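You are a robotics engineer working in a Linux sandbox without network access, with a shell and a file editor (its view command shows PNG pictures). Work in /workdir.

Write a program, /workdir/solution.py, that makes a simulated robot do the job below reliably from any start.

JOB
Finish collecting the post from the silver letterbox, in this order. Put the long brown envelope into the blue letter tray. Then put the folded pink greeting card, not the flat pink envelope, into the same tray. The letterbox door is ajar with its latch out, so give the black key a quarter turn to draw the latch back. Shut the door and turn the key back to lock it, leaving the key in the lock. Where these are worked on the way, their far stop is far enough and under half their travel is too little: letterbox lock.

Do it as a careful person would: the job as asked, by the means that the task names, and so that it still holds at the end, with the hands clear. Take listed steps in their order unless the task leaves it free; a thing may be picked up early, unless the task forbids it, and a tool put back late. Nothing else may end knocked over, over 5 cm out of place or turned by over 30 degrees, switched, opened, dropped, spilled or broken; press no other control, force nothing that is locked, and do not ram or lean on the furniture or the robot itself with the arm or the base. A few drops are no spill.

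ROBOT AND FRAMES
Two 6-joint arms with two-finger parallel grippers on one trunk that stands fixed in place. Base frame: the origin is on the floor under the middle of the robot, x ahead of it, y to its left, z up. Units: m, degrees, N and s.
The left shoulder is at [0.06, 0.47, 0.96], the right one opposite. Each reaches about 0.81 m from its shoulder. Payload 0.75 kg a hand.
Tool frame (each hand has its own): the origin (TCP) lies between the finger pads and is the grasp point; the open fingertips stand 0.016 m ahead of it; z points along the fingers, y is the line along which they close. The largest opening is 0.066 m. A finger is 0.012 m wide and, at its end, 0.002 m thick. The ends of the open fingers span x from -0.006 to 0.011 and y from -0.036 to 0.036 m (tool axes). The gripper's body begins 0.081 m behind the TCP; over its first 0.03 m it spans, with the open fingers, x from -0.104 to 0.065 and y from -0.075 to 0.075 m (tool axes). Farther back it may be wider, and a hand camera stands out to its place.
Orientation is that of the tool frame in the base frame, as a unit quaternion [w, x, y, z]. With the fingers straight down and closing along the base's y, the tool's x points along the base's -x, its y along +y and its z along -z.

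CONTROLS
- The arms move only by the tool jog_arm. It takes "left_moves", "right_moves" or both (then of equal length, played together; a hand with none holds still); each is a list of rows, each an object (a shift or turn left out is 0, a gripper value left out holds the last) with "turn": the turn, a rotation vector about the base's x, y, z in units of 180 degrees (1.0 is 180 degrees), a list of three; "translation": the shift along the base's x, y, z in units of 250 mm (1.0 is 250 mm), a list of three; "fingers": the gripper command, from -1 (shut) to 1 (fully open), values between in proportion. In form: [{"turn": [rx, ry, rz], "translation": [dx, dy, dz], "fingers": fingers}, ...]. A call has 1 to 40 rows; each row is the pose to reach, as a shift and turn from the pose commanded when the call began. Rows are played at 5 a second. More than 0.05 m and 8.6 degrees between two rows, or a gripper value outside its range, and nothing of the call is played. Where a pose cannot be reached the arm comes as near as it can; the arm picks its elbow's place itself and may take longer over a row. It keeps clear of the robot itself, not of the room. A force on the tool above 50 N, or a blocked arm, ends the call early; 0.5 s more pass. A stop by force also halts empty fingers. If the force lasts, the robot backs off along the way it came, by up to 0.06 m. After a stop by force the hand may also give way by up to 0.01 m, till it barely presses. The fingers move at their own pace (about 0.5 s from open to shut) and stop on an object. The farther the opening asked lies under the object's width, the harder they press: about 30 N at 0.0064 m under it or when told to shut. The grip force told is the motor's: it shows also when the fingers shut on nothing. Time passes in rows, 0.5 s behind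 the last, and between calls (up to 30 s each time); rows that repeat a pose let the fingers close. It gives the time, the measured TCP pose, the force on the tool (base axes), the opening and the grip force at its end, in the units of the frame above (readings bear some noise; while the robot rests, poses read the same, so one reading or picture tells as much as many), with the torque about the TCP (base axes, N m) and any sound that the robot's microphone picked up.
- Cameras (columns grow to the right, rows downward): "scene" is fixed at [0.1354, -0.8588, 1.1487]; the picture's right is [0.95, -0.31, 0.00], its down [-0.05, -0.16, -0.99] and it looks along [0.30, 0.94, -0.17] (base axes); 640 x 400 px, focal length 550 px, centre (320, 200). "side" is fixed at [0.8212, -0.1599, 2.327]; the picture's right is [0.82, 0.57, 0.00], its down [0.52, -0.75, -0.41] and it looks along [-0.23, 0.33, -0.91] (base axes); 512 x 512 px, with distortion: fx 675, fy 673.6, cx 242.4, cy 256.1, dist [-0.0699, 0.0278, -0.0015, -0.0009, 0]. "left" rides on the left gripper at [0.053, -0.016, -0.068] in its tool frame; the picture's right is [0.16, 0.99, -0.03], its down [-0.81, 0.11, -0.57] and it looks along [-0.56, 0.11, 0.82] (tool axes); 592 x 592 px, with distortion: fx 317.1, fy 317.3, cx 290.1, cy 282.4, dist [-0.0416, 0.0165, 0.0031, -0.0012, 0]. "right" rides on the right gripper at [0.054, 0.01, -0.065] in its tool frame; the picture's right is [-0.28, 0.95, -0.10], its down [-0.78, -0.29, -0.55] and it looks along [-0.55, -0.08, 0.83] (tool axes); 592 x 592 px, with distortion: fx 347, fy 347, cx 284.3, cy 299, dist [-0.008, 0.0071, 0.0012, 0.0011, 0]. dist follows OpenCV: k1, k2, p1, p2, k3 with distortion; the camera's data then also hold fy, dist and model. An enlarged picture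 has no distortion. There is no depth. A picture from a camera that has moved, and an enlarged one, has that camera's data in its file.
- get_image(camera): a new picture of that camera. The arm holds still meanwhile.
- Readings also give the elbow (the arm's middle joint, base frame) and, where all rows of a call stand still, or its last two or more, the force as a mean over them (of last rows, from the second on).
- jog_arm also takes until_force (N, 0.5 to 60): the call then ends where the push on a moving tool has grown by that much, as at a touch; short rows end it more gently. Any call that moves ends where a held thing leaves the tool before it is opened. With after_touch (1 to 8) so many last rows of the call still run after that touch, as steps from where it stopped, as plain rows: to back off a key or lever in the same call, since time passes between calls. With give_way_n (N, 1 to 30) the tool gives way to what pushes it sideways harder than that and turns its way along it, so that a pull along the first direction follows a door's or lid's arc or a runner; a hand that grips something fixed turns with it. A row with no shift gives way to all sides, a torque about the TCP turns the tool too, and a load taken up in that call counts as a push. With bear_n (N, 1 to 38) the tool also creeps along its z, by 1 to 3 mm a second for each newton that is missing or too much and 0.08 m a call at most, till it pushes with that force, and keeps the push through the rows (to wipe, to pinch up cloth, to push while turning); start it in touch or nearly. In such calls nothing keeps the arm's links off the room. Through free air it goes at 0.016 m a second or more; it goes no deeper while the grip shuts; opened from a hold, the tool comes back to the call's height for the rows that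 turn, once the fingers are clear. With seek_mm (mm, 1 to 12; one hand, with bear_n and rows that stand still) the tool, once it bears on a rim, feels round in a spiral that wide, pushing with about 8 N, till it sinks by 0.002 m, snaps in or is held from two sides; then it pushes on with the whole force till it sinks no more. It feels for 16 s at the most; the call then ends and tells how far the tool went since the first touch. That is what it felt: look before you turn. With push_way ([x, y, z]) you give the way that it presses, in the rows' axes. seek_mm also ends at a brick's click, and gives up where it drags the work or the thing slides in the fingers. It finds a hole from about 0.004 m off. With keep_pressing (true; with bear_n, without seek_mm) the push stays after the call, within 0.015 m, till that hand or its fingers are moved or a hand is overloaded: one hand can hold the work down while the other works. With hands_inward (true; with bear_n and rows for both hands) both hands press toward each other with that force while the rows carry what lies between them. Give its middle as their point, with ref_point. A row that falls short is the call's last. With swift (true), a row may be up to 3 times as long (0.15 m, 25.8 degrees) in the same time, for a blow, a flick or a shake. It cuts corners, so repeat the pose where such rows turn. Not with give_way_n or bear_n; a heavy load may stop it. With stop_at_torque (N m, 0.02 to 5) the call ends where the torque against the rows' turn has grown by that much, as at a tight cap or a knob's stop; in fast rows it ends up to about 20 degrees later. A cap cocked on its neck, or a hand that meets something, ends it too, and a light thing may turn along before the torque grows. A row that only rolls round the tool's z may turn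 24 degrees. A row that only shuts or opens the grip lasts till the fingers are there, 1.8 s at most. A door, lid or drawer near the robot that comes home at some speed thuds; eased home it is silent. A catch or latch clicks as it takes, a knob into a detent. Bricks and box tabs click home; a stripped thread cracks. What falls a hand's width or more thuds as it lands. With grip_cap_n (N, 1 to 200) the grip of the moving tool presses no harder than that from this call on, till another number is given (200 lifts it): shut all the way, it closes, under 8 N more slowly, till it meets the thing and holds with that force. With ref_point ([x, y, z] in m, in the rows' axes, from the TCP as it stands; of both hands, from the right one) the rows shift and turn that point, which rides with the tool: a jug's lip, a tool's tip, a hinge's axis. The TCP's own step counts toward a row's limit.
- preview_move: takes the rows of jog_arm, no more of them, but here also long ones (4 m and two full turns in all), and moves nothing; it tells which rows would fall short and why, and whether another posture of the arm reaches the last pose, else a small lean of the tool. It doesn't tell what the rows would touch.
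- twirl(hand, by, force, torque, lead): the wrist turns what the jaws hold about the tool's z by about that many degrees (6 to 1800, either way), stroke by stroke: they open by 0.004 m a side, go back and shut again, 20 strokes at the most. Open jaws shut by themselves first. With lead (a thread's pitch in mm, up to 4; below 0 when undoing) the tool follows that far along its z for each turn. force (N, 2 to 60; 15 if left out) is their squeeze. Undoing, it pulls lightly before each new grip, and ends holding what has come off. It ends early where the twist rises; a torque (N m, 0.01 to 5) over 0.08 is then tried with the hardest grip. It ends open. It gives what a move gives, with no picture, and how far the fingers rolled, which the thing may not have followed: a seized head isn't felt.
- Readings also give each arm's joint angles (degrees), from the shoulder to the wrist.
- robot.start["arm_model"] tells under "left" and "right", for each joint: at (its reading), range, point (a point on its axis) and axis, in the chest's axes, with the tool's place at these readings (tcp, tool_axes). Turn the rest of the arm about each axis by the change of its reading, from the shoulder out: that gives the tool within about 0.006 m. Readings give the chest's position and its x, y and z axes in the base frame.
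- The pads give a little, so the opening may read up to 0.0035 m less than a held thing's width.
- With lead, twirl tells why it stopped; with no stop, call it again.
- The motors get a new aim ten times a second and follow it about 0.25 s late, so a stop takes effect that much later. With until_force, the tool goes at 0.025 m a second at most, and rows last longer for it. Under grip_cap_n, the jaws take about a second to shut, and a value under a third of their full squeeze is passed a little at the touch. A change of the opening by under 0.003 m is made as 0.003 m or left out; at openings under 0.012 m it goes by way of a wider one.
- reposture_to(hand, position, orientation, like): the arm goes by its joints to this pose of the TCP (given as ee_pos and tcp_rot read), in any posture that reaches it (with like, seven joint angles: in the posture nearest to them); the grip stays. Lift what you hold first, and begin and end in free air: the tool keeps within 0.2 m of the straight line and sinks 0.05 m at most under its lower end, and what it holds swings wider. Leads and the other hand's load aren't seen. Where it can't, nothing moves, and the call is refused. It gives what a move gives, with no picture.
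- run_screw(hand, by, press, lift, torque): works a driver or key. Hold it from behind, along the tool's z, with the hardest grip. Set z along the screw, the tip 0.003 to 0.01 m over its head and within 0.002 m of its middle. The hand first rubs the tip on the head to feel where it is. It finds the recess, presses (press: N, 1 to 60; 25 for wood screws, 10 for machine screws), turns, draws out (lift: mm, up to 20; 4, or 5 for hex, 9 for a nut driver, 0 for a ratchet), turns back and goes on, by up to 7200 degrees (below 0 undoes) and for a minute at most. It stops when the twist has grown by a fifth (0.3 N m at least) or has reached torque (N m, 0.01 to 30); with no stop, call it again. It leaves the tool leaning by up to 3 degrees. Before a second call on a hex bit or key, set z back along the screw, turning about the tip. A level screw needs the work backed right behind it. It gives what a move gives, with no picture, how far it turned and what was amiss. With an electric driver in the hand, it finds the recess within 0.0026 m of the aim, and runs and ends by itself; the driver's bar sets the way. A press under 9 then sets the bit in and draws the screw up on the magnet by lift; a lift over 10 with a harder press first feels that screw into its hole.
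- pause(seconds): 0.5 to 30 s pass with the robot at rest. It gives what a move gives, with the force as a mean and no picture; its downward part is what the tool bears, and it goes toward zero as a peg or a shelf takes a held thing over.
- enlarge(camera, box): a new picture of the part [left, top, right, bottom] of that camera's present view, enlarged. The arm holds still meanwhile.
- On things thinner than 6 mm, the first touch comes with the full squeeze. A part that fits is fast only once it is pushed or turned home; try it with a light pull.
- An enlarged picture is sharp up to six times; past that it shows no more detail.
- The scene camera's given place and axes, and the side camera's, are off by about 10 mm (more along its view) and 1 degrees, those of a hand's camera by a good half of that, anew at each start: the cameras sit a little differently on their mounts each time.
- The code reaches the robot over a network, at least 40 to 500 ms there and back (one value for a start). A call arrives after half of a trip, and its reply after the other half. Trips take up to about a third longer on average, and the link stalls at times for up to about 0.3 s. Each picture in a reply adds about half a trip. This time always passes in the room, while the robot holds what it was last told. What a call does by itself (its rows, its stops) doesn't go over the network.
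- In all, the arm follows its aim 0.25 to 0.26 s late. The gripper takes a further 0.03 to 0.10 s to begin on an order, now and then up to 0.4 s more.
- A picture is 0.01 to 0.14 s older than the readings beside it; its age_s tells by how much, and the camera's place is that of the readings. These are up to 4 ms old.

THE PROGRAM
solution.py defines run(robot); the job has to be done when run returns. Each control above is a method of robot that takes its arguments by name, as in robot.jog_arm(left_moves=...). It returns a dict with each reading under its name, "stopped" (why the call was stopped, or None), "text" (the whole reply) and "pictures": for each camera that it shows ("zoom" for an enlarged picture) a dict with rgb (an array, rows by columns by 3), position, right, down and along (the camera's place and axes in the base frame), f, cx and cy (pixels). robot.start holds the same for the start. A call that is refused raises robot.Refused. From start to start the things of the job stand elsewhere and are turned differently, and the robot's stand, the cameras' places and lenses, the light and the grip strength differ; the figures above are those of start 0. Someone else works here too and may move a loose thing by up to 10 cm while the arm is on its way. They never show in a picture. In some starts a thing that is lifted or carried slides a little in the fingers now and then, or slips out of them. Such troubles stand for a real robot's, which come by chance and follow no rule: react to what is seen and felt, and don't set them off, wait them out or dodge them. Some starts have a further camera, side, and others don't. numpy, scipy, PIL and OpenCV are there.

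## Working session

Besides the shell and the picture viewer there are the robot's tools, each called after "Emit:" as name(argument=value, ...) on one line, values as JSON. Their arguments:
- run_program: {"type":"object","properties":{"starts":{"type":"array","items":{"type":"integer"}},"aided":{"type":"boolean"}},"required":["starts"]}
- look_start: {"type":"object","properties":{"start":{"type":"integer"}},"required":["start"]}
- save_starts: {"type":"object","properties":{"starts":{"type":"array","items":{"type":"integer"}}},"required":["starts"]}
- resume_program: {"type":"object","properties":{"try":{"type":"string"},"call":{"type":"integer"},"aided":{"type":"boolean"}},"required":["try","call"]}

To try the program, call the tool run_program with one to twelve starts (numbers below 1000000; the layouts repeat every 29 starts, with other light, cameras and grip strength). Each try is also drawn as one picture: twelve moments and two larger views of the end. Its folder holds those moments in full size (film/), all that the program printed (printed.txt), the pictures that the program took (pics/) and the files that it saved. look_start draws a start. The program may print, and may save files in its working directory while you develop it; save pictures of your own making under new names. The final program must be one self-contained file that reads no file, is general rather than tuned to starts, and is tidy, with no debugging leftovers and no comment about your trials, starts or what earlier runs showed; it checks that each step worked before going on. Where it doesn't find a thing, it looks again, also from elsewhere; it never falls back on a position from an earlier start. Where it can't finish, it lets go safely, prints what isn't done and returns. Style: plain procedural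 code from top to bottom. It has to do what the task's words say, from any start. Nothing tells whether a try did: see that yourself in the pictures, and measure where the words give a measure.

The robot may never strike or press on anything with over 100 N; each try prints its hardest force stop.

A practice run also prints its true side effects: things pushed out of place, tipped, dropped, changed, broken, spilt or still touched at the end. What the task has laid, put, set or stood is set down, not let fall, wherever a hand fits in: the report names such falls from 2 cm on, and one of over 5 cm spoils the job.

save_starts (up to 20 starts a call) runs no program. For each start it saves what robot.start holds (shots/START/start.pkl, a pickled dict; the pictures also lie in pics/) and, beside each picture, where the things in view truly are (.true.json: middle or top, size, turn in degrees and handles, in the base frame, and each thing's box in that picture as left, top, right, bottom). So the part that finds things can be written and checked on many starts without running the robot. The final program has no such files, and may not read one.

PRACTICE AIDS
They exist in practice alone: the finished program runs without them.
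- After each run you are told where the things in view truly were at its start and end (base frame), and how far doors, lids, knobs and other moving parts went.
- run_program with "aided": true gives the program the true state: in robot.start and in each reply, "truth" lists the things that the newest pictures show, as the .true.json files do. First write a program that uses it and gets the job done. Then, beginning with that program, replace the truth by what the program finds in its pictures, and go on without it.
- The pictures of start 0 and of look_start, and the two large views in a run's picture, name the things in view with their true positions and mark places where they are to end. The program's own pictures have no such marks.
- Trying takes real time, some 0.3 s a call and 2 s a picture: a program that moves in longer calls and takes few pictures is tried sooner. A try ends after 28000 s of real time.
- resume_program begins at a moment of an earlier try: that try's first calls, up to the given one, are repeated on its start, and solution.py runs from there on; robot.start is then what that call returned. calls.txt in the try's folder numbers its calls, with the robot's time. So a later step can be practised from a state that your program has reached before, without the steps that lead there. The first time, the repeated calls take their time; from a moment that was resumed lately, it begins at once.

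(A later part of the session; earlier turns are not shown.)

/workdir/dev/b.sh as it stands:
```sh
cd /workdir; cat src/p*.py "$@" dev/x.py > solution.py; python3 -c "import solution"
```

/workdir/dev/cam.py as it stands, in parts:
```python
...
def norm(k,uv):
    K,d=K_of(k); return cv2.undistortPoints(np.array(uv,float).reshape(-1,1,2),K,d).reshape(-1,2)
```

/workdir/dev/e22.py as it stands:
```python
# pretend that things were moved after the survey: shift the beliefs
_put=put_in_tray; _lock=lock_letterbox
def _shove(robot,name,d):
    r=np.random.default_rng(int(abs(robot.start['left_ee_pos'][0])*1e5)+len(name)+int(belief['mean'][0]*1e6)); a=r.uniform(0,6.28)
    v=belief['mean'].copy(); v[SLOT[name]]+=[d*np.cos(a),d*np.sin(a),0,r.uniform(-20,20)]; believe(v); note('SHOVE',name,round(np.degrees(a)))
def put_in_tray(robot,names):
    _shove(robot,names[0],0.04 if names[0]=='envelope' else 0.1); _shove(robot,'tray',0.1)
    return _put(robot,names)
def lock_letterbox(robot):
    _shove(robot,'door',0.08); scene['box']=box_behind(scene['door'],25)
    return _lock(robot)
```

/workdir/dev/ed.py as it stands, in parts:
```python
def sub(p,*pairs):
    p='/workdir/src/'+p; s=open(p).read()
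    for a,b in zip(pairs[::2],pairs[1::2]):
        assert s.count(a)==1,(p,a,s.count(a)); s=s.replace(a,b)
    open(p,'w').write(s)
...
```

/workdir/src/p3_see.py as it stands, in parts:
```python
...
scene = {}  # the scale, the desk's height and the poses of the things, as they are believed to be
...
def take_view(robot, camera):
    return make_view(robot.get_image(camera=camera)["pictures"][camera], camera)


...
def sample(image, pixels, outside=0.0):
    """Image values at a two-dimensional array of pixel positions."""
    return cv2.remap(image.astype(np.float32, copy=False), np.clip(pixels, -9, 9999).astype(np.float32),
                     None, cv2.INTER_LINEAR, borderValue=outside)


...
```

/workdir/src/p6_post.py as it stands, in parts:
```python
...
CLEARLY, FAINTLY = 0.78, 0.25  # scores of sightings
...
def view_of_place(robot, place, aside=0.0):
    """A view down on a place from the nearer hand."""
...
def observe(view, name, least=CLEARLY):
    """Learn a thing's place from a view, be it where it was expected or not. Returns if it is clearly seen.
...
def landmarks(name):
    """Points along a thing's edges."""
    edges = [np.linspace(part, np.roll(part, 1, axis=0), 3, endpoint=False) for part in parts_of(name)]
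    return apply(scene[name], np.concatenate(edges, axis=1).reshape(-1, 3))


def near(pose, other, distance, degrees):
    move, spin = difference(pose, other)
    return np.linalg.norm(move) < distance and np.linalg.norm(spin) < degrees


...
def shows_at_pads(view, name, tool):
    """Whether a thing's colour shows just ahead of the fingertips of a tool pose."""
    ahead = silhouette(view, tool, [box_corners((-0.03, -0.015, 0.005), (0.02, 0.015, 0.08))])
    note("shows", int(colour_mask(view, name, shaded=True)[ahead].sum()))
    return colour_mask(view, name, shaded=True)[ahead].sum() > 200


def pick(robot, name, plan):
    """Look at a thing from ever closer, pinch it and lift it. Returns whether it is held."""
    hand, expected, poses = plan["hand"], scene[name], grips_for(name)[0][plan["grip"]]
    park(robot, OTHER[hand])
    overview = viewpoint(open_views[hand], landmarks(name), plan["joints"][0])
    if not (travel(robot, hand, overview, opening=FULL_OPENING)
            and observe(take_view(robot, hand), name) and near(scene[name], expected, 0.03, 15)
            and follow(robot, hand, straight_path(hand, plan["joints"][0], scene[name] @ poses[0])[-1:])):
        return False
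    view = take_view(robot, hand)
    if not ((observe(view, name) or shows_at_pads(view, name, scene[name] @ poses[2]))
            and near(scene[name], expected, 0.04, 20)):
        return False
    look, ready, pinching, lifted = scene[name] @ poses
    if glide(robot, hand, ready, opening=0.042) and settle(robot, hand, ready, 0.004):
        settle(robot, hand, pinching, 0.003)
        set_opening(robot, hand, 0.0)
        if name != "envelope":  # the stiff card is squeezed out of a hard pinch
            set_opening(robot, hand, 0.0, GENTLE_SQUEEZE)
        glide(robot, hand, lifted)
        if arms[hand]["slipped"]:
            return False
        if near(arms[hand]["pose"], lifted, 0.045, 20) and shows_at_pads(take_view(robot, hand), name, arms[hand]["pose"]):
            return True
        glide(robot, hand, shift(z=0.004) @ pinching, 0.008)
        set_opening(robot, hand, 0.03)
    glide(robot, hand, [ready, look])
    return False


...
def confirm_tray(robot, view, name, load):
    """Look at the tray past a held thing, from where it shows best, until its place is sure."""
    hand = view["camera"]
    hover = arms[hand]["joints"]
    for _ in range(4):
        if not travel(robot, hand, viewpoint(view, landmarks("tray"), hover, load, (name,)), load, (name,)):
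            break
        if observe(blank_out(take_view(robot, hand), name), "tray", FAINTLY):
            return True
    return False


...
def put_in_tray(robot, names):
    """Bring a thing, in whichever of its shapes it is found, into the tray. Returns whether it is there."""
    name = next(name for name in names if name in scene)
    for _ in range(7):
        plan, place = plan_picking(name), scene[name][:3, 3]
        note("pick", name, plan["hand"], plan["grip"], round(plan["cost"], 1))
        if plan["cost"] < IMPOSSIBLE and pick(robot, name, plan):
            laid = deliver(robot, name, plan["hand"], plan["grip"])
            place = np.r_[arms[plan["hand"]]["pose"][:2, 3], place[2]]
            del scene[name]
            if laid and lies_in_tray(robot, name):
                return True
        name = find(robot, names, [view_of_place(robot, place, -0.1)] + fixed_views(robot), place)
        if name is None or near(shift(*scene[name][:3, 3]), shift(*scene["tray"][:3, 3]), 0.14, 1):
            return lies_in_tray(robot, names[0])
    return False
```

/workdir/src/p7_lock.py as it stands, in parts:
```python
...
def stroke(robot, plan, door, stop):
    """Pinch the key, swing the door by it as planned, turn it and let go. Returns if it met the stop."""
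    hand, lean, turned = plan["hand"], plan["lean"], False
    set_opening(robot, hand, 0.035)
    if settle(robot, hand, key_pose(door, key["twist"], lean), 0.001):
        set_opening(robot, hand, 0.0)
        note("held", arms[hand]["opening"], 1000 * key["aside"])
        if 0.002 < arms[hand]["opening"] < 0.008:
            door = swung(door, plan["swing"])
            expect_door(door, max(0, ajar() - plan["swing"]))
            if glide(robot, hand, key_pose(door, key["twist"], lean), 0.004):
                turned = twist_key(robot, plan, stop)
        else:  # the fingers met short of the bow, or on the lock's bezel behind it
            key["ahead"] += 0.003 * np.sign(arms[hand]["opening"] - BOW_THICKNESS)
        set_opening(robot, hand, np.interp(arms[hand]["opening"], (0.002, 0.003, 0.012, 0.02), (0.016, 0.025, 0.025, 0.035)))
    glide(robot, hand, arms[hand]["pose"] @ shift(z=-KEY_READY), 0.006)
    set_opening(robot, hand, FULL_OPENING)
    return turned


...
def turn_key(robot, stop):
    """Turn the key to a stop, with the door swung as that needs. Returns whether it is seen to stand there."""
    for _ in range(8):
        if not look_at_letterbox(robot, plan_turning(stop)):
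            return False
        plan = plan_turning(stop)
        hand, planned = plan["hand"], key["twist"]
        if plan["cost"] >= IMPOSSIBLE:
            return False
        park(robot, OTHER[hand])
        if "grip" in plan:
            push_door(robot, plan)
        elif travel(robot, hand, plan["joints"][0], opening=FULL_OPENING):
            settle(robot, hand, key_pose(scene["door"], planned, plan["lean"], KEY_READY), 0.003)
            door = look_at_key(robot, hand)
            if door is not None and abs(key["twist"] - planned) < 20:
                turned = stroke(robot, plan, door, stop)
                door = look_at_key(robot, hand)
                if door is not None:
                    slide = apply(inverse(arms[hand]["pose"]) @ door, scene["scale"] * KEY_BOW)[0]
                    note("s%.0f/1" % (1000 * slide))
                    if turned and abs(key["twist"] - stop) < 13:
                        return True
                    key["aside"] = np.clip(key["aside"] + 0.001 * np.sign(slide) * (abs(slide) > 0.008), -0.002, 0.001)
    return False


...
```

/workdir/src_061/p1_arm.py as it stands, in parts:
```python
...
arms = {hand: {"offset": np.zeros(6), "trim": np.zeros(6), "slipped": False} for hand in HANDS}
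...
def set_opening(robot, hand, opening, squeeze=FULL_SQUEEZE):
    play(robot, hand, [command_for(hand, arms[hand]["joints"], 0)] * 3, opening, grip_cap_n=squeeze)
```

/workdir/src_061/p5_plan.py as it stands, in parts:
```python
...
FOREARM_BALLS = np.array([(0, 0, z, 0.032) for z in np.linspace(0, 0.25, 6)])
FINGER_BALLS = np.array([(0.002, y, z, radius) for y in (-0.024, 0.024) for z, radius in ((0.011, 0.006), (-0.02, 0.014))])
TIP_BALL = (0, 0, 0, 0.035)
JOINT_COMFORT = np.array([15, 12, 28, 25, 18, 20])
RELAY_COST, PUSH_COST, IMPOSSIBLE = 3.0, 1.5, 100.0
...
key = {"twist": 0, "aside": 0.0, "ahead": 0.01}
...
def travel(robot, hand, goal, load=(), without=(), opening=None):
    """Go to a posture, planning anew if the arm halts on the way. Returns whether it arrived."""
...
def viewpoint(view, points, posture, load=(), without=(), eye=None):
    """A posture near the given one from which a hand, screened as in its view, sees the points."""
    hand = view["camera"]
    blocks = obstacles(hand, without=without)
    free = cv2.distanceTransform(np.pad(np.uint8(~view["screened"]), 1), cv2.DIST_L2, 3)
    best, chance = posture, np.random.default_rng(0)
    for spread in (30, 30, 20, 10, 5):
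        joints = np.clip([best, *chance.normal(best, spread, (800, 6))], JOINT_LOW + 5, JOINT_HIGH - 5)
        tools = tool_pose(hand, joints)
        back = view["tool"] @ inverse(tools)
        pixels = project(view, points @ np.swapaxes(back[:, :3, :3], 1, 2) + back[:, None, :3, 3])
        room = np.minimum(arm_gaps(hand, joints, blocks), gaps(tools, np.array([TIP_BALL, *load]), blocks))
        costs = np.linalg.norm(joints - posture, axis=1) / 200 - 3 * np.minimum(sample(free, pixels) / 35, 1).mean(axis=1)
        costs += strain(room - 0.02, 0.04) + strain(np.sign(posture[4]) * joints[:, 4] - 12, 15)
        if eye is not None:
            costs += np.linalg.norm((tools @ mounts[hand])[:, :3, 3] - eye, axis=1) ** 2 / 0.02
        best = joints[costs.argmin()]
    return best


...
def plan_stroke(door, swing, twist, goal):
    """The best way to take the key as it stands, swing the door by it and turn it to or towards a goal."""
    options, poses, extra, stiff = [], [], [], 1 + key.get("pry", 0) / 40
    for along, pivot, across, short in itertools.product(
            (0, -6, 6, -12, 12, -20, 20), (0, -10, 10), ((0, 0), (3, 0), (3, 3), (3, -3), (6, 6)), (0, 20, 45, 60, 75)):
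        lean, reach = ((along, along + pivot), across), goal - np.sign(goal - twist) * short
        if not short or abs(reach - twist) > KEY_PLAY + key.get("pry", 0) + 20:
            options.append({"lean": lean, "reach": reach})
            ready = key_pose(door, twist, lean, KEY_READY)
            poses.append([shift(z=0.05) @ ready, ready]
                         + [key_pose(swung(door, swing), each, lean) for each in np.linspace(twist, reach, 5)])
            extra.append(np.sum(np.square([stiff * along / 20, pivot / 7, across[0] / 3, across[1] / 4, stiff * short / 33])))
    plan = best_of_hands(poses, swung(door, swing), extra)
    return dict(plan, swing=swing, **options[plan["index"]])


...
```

```bash
cd /workdir; grep -n "def confirm_tray\|def door_guesses\|CLEARLY" src/*.py; sh dev/b.sh dev/e22.py
```

```text
src/p3_see.py:302:def door_guesses(view, door):
src/p6_post.py:5:CLEARLY, FAINTLY = 0.78, 0.25  # scores of sightings
src/p6_post.py:110:def observe(view, name, least=CLEARLY):
src/p6_post.py:125:    return learn(best) and best["score"] >= CLEARLY
src/p6_post.py:195:def confirm_tray(robot, view, name, load):
```

Emit:
run_program(starts=[5056,5057,5053,5052,5058,5061], aided=true)

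```text
start 5056: the program ran to its end; ended at 59 s after 43 calls; force stops 0; side effects: none; picture: runs/062_start5056/film.png
truly, at the start (base frame, m): brown envelope middle [0.483, 0.452, 0.94], turned -50.0 degrees; in tray middle [0.161, 0.649, 0.7], turned 159.0 degrees; greeting card middle [0.267, 0.201, 0.738], turned -93.0 degrees; letterbox lock middle [0.454, 0.326, 0.802], turned to 0.0 degrees (shut 0.0, open 90.0); letterbox door middle [0.431, 0.384, 0.797], turned to 25.0 degrees (shut 0.0, open 112.0); letterbox middle [0.493, 0.426, 0.805], turned -50.0 degrees; black key middle [0.438, 0.329, 0.801], turned 15.0 degrees
truly, at the end (base frame, m): brown envelope middle [0.483, 0.452, 0.94], turned -50.0 degrees; in tray middle [0.161, 0.649, 0.7], turned 159.0 degrees; greeting card middle [0.267, 0.201, 0.738], turned -93.0 degrees; letterbox lock middle [0.454, 0.326, 0.802], turned to 0.0 degrees (shut 0.0, open 90.0); letterbox door middle [0.431, 0.384, 0.797], turned to 25.0 degrees (shut 0.0, open 112.0)
truly, parts that move: letterbox lock turns from 0 (shut) to 90 (open) degrees: 0 at the start, 0 to 0 on the way, 0 at the end; letterbox door turns from 0 (shut) to 112 (open) degrees: 25 at the start, 25 to 25 on the way, 25 at the end
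Not done: the envelope and the card aren't in the tray, and the letterbox isn't locked

start 5057: the program ran to its end; ended at 421 s after 164 calls; force stops 0; side effects: none; picture: runs/062_start5057/film.png
truly, at the start (base frame, m): brown envelope middle [0.451, 0.504, 0.971], turned -46.0 degrees; in tray middle [0.126, 0.671, 0.722], turned 59.0 degrees; greeting card middle [0.302, 0.224, 0.762], turned -99.0 degrees; letterbox lock middle [0.429, 0.371, 0.828], turned to 0.0 degrees (shut 0.0, open 90.0); letterbox door middle [0.402, 0.429, 0.823], turned to 25.0 degrees (shut 0.0, open 112.0); black key middle [0.413, 0.373, 0.828], turned 19.0 degrees; letterbox middle [0.463, 0.478, 0.831], turned -46.0 degrees; kitchen roll middle [0.639, 0.518, 0.796], turned -127.0 degrees
truly, at the end (base frame, m): brown envelope middle [0.162, 0.695, 0.695], turned -29.0 degrees; in tray middle [0.126, 0.671, 0.722], turned 59.0 degrees; greeting card middle [0.183, 0.643, 0.723], turned 99.0 degrees; letterbox lock middle [0.485, 0.41, 0.828], turned to 0.0 degrees (shut 0.0, open 90.0); letterbox door middle [0.433, 0.448, 0.823], turned to 0.0 degrees (shut 0.0, open 112.0); letterbox middle [0.462, 0.479, 0.831], turned -43.0 degrees; black key middle [0.469, 0.403, 0.828], turned 47.0 degrees
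truly, parts that move: letterbox lock turns from 0 (shut) to 90 (open) degrees: 0 at the start, 0 to 90 on the way, 0 at the end; letterbox door turns from 0 (shut) to 112 (open) degrees: 25 at the start, -0 to 25 on the way, 0 at the end

start 5053: the program ran to its end; ended at 357 s after 148 calls; force stops 0; side effects: none; picture: runs/062_start5053/film.png
truly, at the start (base frame, m): brown envelope middle [0.617, 0.095, 0.929], turned -85.0 degrees; in tray middle [0.424, 0.383, 0.69], turned -68.0 degrees; greeting card middle [0.399, -0.038, 0.728], turned -110.0 degrees; letterbox lock middle [0.521, 0.008, 0.792], turned to 0.0 degrees (shut 0.0, open 90.0); letterbox door middle [0.536, 0.068, 0.787], turned to 25.0 degrees (shut 0.0, open 112.0); black key middle [0.51, 0.019, 0.791], turned -20.0 degrees; letterbox middle [0.611, 0.068, 0.795], turned -85.0 degrees
truly, at the end (base frame, m): brown envelope middle [0.468, 0.394, 0.664], turned 21.0 degrees; in tray middle [0.424, 0.383, 0.69], turned -68.0 degrees; greeting card middle [0.445, 0.371, 0.691], turned 101.0 degrees; letterbox lock middle [0.594, 0.002, 0.792], turned to 0.1 degrees (shut 0.0, open 90.0); letterbox door middle [0.575, 0.061, 0.787], turned to 0.0 degrees (shut 0.0, open 112.0)
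truly, parts that move: letterbox lock turns from 0 (shut) to 90 (open) degrees: 0 at the start, 0 to 90 on the way, 0.1 at the end; letterbox door turns from 0 (shut) to 112 (open) degrees: 25 at the start, -0 to 25 on the way, 0 at the end

start 5052: the program ran to its end; ended at 381 s after 153 calls; force stops 0; side effects: none; picture: runs/062_start5052/film.png
truly, at the start (base frame, m): brown envelope middle [0.506, -0.494, 0.988], turned -141.0 degrees; in tray middle [0.652, -0.117, 0.734], turned 48.0 degrees; greeting card middle [0.263, -0.233, 0.775], turned -168.0 degrees; letterbox lock middle [0.372, -0.462, 0.842], turned to 0.0 degrees (shut 0.0, open 90.0); letterbox door middle [0.433, -0.439, 0.837], turned to 25.0 degrees (shut 0.0, open 112.0); black key middle [0.376, -0.445, 0.842], turned -76.0 degrees; letterbox middle [0.477, -0.505, 0.845], turned -141.0 degrees
truly, at the end (base frame, m): brown envelope middle [0.67, -0.152, 0.707], turned -62.0 degrees; in tray middle [0.652, -0.117, 0.734], turned 48.0 degrees; greeting card middle [0.658, -0.095, 0.734], turned -160.0 degrees; letterbox door middle [0.459, -0.47, 0.837], turned to -0.0 degrees (shut 0.0, open 112.0); black key middle [0.411, -0.503, 0.842], turned -46.0 degrees; letterbox middle [0.489, -0.502, 0.845], turned -137.0 degrees
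truly, parts that move: letterbox lock turns from 0 (shut) to 90 (open) degrees: 0 at the start, 0 to 90 on the way, 0 at the end; letterbox door turns from 0 (shut) to 112 (open) degrees: 25 at the start, -0 to 25 on the way, -0 at the end

start 5058: the program ran to its end; ended at 365 s after 164 calls; force stops 0; side effects: brown envelope was let fall 2 cm into its place; picture: runs/062_start5058/film.png
truly, at the start (base frame, m): brown envelope middle [0.62, 0.007, 0.933], turned -96.0 degrees; in tray middle [0.55, 0.315, 0.693], turned -94.0 degrees; greeting card middle [0.499, -0.248, 0.732], turned 95.0 degrees; letterbox lock middle [0.509, -0.059, 0.795], turned to 0.0 degrees (shut 0.0, open 90.0); letterbox door middle [0.535, -0.003, 0.79], turned to 25.0 degrees (shut 0.0, open 112.0); black key middle [0.5, -0.045, 0.795], turned -31.0 degrees; letterbox middle [0.609, -0.018, 0.798], turned -96.0 degrees
truly, at the end (base frame, m): brown envelope middle [0.593, 0.257, 0.667], turned -4.0 degrees; in tray middle [0.55, 0.313, 0.693], turned -94.0 degrees; greeting card middle [0.556, 0.293, 0.694], turned 79.0 degrees; letterbox lock middle [0.582, -0.073, 0.795], turned to 0.0 degrees (shut 0.0, open 90.0); letterbox door middle [0.577, -0.012, 0.79], turned to 0.1 degrees (shut 0.0, open 112.0)
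truly, parts that move: letterbox lock turns from 0 (shut) to 90 (open) degrees: 0 at the start, 0 to 90 on the way, 0 at the end; letterbox door turns from 0 (shut) to 112 (open) degrees: 25 at the start, -0 to 25 on the way, 0.1 at the end; letter scale tare button slides from 0 (shut) to 2 (open) mm: -0 at the start, -0 to -0 on the way, -0 at the end

start 5061: the program ran to its end; ended at 344 s after 146 calls; force stops 0; side effects: none; picture: runs/062_start5061/film.png
truly, at the start (base frame, m): brown envelope middle [0.622, -0.025, 0.935], turned -94.0 degrees; in tray middle [0.609, 0.285, 0.692], turned 17.0 degrees; greeting card middle [0.394, -0.35, 0.731], turned -87.0 degrees; letterbox lock middle [0.512, -0.096, 0.795], turned to 0.0 degrees (shut 0.0, open 90.0); letterbox door middle [0.536, -0.038, 0.79], turned to 25.0 degrees (shut 0.0, open 112.0); black key middle [0.502, -0.082, 0.795], turned -29.0 degrees; letterbox middle [0.611, -0.051, 0.798], turned -94.0 degrees
truly, at the end (base frame, m): brown envelope middle [0.614, 0.256, 0.666], turned -76.0 degrees; in tray middle [0.609, 0.285, 0.692], turned 17.0 degrees; greeting card middle [0.617, 0.243, 0.693], turned 8.0 degrees; letterbox lock middle [0.581, -0.113, 0.795], turned to 0.0 degrees (shut 0.0, open 90.0); letterbox door middle [0.575, -0.051, 0.79], turned to 0.0 degrees (shut 0.0, open 112.0)
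truly, parts that move: letterbox lock turns from 0 (shut) to 90 (open) degrees: 0 at the start, 0 to 90 on the way, 0 at the end; letterbox door turns from 0 (shut) to 112 (open) degrees: 25 at the start, -0 to 25 on the way, 0 at the end; letter scale tare button slides from 0 (shut) to 2 (open) mm: -0 at the start, -0 to -0 on the way, -0 at the end
```

```bash
cd /workdir && cut -c1-140 runs/062_start5056/notes.txt | sed -n 14,50p; for s in 5057 5053 5052 5058 5061; do echo == $s; grep -E ' tray| lay|sink| door 0' runs/062_start$s/notes.txt | awk '{print $1,$2,$3,$4,$5}' | tr -d '()' | tr '\n' ';' | cut -c1-1100; echo; done
```

```text
14 survey 0.97 0.671
14 SHOVE envelope 31
14 SHOVE tray 282
14 pick envelope left 16 136.0
18 group [('e', 'le', (0.87)), ('e', 'sc', (0.85))]
18 chi1
18 chi2
18 pick envelope left 19 131.5
22 group [('e', 'le', (0.94)), ('e', 'sc', (0.84))]
22 chi0
22 chi1
22 pick envelope left 19 132.4
26 group [('e', 'le', (0.93)), ('e', 'sc', (0.85))]
26 chi0
26 chi1
26 pick envelope left 19 133.2
30 group [('e', 'le', (0.93)), ('e', 'sc', (0.84))]
30 chi0
30 chi1
30 pick envelope left 19 133.8
34 group [('e', 'le', (0.93)), ('e', 'sc', (0.84))]
34 chi0
34 chi1
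34 pick envelope left 19 134.5
38 group [('e', 'le', (0.94)), ('e', 'sc', (0.83))]
38 chi0
38 chi1
38 pick envelope left 19 135.2
42 group [('e', 'le', (0.94)), ('e', 'sc', (0.84))]
42 chi0
42 chi1
43 END the envelope and the card aren't in the tray, and the letterbox isn't locked L0.0 D25.0 -2,-1 t2
== 5057
24 SHOVE tray 356 ;39 lay 1.2  ;41 track tray 0.15, 0.09,;41 look tray 0.25, [-123,;43 track tray 0.81, 0.76,;43 look tray 0.92, [-101,;43 lay 1.5  ;46 track tray 0.15, 0.08,;46 look tray 0.31, [-58,;47 sink 3  ;52 track tray 0.75, 0.65,;52 in tray 0.28 1.0;52 SHOVE tray 185 ;68 lay 0.4  ;72 track tray 0.65, 0.29,;72 look tray 0.29, [20,;74 track tray 0.06, 0.06,;74 look tray 0.09, [58,;76 track tray 0.07, 0.06,;76 look tray 0.1, [60,;78 track tray 0.06, 0.05,;78 look tray 0.09, [60,;80 track tray 0.06, 0.05,;80 look tray 0.25, [40,;101 lay 3.9  ;105 track tray 0.17, 0.07,;105 look tray 0.08, [189,;108 track tray 0.53, 0.45,;108 look tray 0.77, [73,;110 track tray 0.82, 0.64,;110 lay 3.1  ;113 track tray 0.87, 0.47,;114 sink 7  ;118 track tray 0.76, 0.66,;118 in tray 0.14 1.0;120 door 0.2 [35, 67,;120 door 0.89 [-10, -78,;126 door 0.89 [4, 2,;129 door 0.89 [-1, 1,;141 door 0.88 [-1, -1,;143 door 0.86 [4, 0,;146 door 0.88 [-2, 0,;160 door 0.89 [5, 0,;163 door 0.87 [1, -3,;

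== 5053
12 SHOVE tray 66 ;27 lay 0.3  ;30 track tray 0.75, 0.48,;30 look tray 0.59, [38,;32 track tray 0.41, 0.41,;32 look tray 0.91, [79,;32 lay 0.3  ;34 track tray 0.95, 0.6,;35 sink 4  ;40 track tray 0.99, 0.99,;40 in tray 0.19 1.0;40 SHOVE tray 234 ;58 lay 0.2  ;61 track tray 0.3, 0.17,;61 look tray 0.17, [-62,;63 track tray 0.45, 0.43,;63 look tray 0.87, [-84,;63 lay 0.1  ;65 track tray 0.94, 0.56,;66 sink 7  ;70 track tray 0.99, 0.99,;70 in tray 0.11 1.0;72 door 0.0 [57, 132,;72 door 0.09 [1738, 1553,;72 door 0.0 [135, 99,;72 door 0.0 [-108, -27,;72 door 0.16 [-49, -8,;72 door 0.0 [135, 99,;72 door 0.14 [134, 98,;75 door 0.16 [33, 48,;75 door 0.88 [-77, 31,;78 door 0.89 [4, 3,;93 door 0.87 [-2, -2,;99 door 0.9 [0, 17,;105 door 0.89 [0, -8,;123 door 0.88 [5, -4,;127 door 0.9 [2, 6,;130 door 0.78 [-6, 3,;145 door 0.82 [2, 1,;147 door 0.9 [4, -5,;

== 5052
12 SHOVE tray 94 ;27 lay 4.6  ;31 track tray None ;31 look tray None ;34 track tray 0.13, 0.12,;34 look tray 0.73, [83,;36 track tray 0.98, 0.59,;36 lay 4.1  ;39 track tray 0.64, 0.19,;40 sink 0  ;44 track tray 1.0, 1.0,;44 in tray 0.23 1.0;44 SHOVE tray 28 ;60 lay 9.7  ;81 lay 2.8  ;84 track tray 0.14, 0.07,;84 look tray 0.12, [18,;86 track tray 0.57, 0.53,;86 look tray 0.78, [-32,;86 lay 0.6  ;88 track tray 0.5, 0.22,;88 look tray 0.22, [0,;89 sink 7  ;93 track tray 0.99, 0.99,;93 in tray 0.12 1.0;95 door 0.12 [-13, -14,;95 door 0.9 [-73, 28,;102 door 0.91 [0, 4,;105 door 0.88 [2, -2,;126 door 0.91 [0, 2,;128 door 0.91 [-2, 0,;131 door 0.92 [2, 0,;149 door 0.87 [7, 5,;152 door 0.91 [-2, 1,;

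== 5058
12 SHOVE tray 193 ;37 lay 0.3  ;40 track tray 0.81, 0.51,;40 look tray 0.64, [-89,;42 track tray 0.34, 0.34,;42 look tray 0.9, [-102,;42 lay 0.3  ;44 track tray 0.87, 0.56,;44 look tray 0.56, [-1,;45 sink 4  ;50 track tray 0.96, 0.96,;50 look tray 1.0, [7,;50 in tray 0.19 1.0;50 SHOVE tray 318 ;67 lay 272.8  ;89 lay 0.2  ;92 track tray 0.05, 0.03,;92 look tray 0.28, [90,;94 track tray 0.03, 0.03,;94 look tray 0.43, [89,;96 track tray 0.89, 0.89,;96 lay 0.1  ;98 track tray 0.86, 0.46,;99 sink 7  ;103 track tray 1.0, 1.0,;103 in tray 0.12 1.0;105 door 0.18 [-27, -34,;105 door 0.9 [84, -5,;108 door 0.9 [4, 4,;126 door 0.87 [-1, 0,;132 door 0.91 [-5, -2,;139 door 0.91 [1, 0,;142 door 0.93 [-2, 3,;161 door 0.88 [10, 2,;163 door 0.91 [1, -1,;

== 5061
12 SHOVE tray 92 ;29 lay 0.5  ;31 track tray 0.55, 0.43,;31 look tray 0.53, [98,;33 track tray 0.3, 0.3,;33 look tray 0.91, [99,;33 lay 0.7  ;35 track tray 0.95, 0.74,;36 sink 2  ;41 track tray 0.99, 0.99,;41 in tray 0.21 1.0;41 SHOVE tray 192 ;58 lay 269.9  ;81 lay 0.2  ;84 track tray 0.36, 0.19,;84 look tray 0.54, [0,;86 track tray 0.55, 0.54,;86 look tray 0.95, [3,;86 lay 0.8  ;88 track tray 0.97, 0.64,;89 sink 7  ;93 track tray 0.95, 0.94,;93 in tray 0.13 1.0;95 door 0.91 [73, -26,;104 door 0.91 [0, 3,;107 door 0.87 [4, -1,;120 door 0.91 [0, -1,;122 door 0.9 [-2, 0,;125 door 0.91 [2, 0,;143 door 0.86 [6, -2,;145 door 0.91 [-1, -1,;
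```

```bash
cd /workdir && cat dev/v.py; python3 dev/v.py 062:5057:74:t:c 062:5057:80:t:c 062:5057:108:t:c 062:5057:110:t:c 062:5053:72 062:5057:52:t
```

```text
# overlays: python3 dev/v.py run:start:call:name[:held] ...
from lib import *
ims=[];lab=[]
for a in sys.argv[1:]:
    r,i,c,*n=a.split(':'); n=[{'e':'envelope','t':'tray','c':'card','f':'fallen card'}[k] for k in n]
    e=entry(load(r,i),int(c)); v=view_of(e); im=bgr(v)
    if n[1:]: v['blind']|=grow(colour_mask(v,n[1],True),5)
    for k in cv2.findContours(v['blind'].astype(np.uint8),cv2.RETR_LIST,1)[0]: cv2.polylines(im,[k],True,(0,140,255))
    if n and n[0] in scene:
        n=n[0]; draw(im,v,scene[n],parts_of(n),(255,255,255))
        for f in filter(None,[track(v,n,scene[n])]):
            E=f['match'][1].round().astype(int).clip(0,np.array(im.shape[1::-1])-1); im[E[:,1],E[:,0]]=(255,255,0)
            draw(im,v,f['pose'],parts_of(n),(0,255,0) if f['agreement']>0.5 else (0,0,255))
            cv2.putText(im,'%.2f'%f['agreement'],tuple(E.mean(0).astype(int).tolist()),0,0.7,(255,255,255),2)
    ims.append(im); lab.append(a)
mont(ims,min(4,len(ims)),'tmp/m.png',490,lab)
```

View /workdir/tmp/m.png

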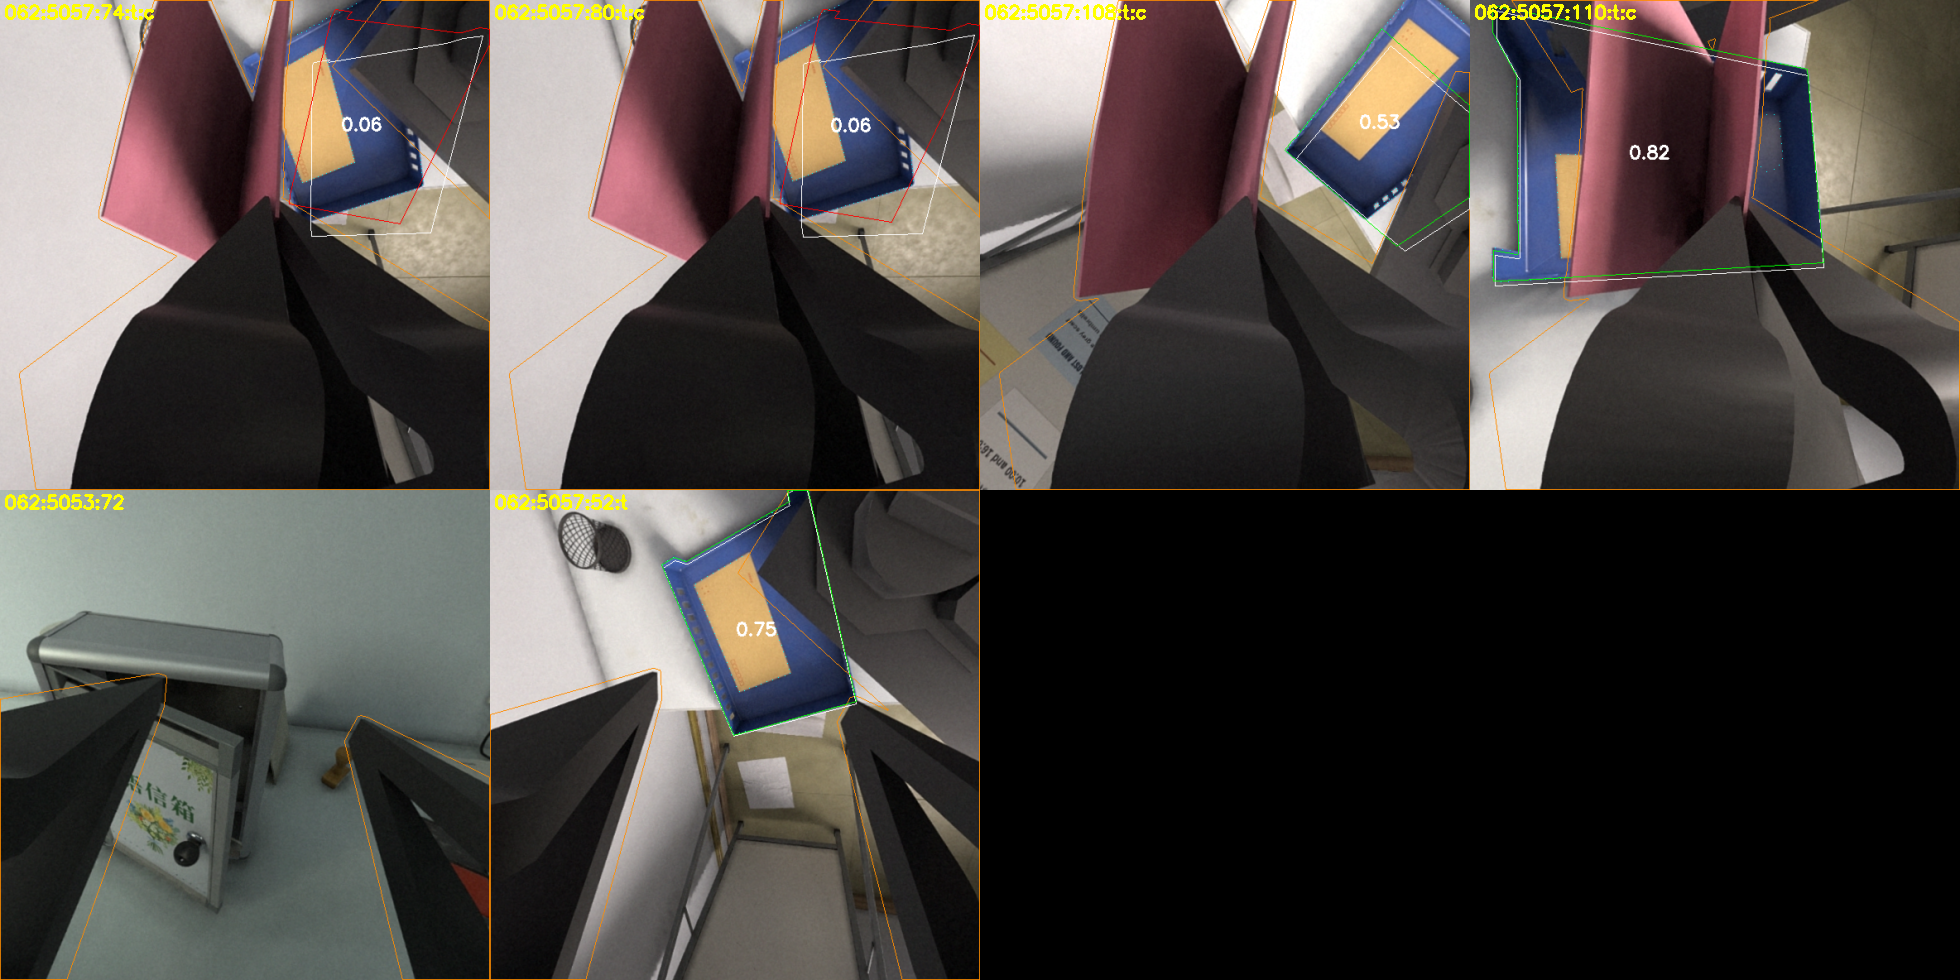

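```bash
cd /workdir && python3 - <<'E'
import sys; sys.path.insert(0,'dev')
from ed import *
sub('p6_post.py','''    for _ in range(4):
        if not travel(robot, hand, viewpoint(view, landmarks("tray"), hover, load, (name,)), load, (name,)):
            break
''','''    for roll in (0, 45, -45, 0):
        posture = viewpoint(view, landmarks("tray"), hover + [0, 0, 0, 0, 0, roll], load, (name,))
        if not travel(robot, hand, posture, load, (name,)):
            break
''','''        if plan["cost"] < IMPOSSIBLE and pick(robot, name, plan):
''','''        if plan["cost"] >= IMPOSSIBLE:
            observe(view_of_place(robot, scene["tray"][:3, 3]), "tray", FAINTLY)
        elif pick(robot, name, plan):
''')
# long lines
sub('p5_plan.py','''FINGER_BALLS = np.array([(0.002, y, z, radius) for y in (-0.024, 0.024) for z, radius in ((0.011, 0.006), (-0.02, 0.014))])''',
'''FINGER_BALLS = np.array([(0.002, y, z, radius)
                         for y in (-0.024, 0.024) for z, radius in ((0.011, 0.006), (-0.02, 0.014))])''',
'''        costs = np.linalg.norm(joints - posture, axis=1) / 200 - 3 * np.minimum(sample(free, pixels) / 35, 1).mean(axis=1)
''','''        in_view = np.minimum(sample(free, pixels) / 35, 1).mean(axis=1)
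        costs = np.linalg.norm(joints - posture, axis=1) / 200 - 3 * in_view
''',
'''    options, poses, extra, stiff = [], [], [], 1 + key.get("pry", 0) / 40
    for along, pivot, across, short in itertools.product(
            (0, -6, 6, -12, 12, -20, 20), (0, -10, 10), ((0, 0), (3, 0), (3, 3), (3, -3), (6, 6)), (0, 20, 45, 60, 75)):
''','''    options, poses, extra, stiff = [], [], [], 1 + key.get("pry", 0) / 40
    for along, pivot, across, short in itertools.product(
            (0, -6, 6, -12, 12, -20, 20), (0, -10, 10),
            ((0, 0), (3, 0), (3, 3), (3, -3), (6, 6)), (0, 20, 45, 60, 75)):
''',
'''            extra.append(np.sum(np.square([stiff * along / 20, pivot / 7, across[0] / 3, across[1] / 4, stiff * short / 33])))
''','''            flaws = stiff * along / 20, pivot / 7, across[0] / 3, across[1] / 4, stiff * short / 33
            extra.append(np.sum(np.square(flaws)))
''')
sub('p6_post.py','''        if near(arms[hand]["pose"], lifted, 0.045, 20) and shows_at_pads(take_view(robot, hand), name, arms[hand]["pose"]):
''','''        tool = arms[hand]["pose"]
        if near(tool, lifted, 0.045, 20) and shows_at_pads(take_view(robot, hand), name, tool):
''')
sub('p7_lock.py','''        set_opening(robot, hand, np.interp(arms[hand]["opening"], (0.002, 0.003, 0.012, 0.02), (0.016, 0.025, 0.025, 0.035)))
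''','''        loose = np.interp(arms[hand]["opening"], (0.002, 0.003, 0.012, 0.02), (0.016, 0.025, 0.025, 0.035))
        set_opening(robot, hand, loose)
''')
E
sh dev/f.sh; sh dev/b.sh; cat dev/g.py
```

```text
1758 solution.py
# anomaly digest: python3 dev/g.py RUN [starts]
from lib import *
import re
for d in sorted(glob.glob(f'/workdir/runs/{sys.argv[1]}_start*'),key=lambda d:int(d.split('start')[-1])):
    i=int(d.split('start')[-1])
    if sys.argv[2:] and str(i) not in sys.argv[2:]: continue
    L=load(sys.argv[1],i); o=''; last={}; p=p0=None; st=0
    for e in L:
        c=e['call']
        if e['kind']=='note':
            t=e['text']
            if t.startswith('pick'): o+=' %d%s%s'%(c,t[5].upper(),t.split()[-3][0])
            elif t.startswith('held'): o+=' %dK'%c
            elif t.startswith('push'): o+=' %dP'%c
            elif t.startswith('STOP'): o+=' %dSTOP(%s)'%(c,'slip' if 'left the tool' in t else t[20:70])
            elif t.startswith('ASTRAY'): o+=' %dA'%c
            elif t.startswith('REFUSED'): o+=' %dREF'%c
            elif t.startswith('look '): o+=' %d?%s'%(c,t[5]) if not t.startswith('look tray') else ''
            elif t.startswith('chi') and int(t[3:])>25: o+=' %d%s'%(c,t)
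            elif t.startswith('mount') and float(t.split()[1])<.85: o+=' '+t
            elif t.startswith('door') and float(t.split()[1])<.63: o+='d'
            elif t.startswith('BOX') and abs(float(t.split()[1])-float(re.search(r'D([-\d.]+)',t)[1]))>2.5: o+=' %d%s'%(c,t)
            elif t.startswith('KEY') and abs(float(t.split()[1])-float(re.search(r'L([-\d.]+)',t)[1]))>11: o+=' %d%s'%(c,t)
            elif t.startswith('END') and 'None' not in t[:9] or t.startswith('Trace'): o+=' '+t[-200:]
            continue
        for n,T in e['truth'].items():
            if n in('brown envelope','greeting card','black key') or 'letterbox' in n: continue
            if n in last and np.linalg.norm(np.subtract(T['centre'],last[n]))>0.006: o+=' %d<%s %.0f>'%(c,n,1000*np.linalg.norm(np.subtract(T['centre'],last[n])))
            last[n]=T['centre']
        if 'letterbox lock' in e['truth'] and 'letterbox door' in e['truth']:
            K=e['all']['letterbox lock']; D=e['all']['letterbox door']; y=heading(K['axis'])+D['now']
            p=np.array(D['pivot'])-turn(Z,y)[:3,:3]@BOX_HINGE,y; p0=p0 or p
    print('%d/%d'%(i,i%29),o,'| box %.0fmm %+.0f'%(1000*np.linalg.norm(p[0]-p0[0]),p[1]-p0[1]),' '.join(L[-1]['text'].split()[-2:]) if L[-1]['kind']=='note' else '')
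```

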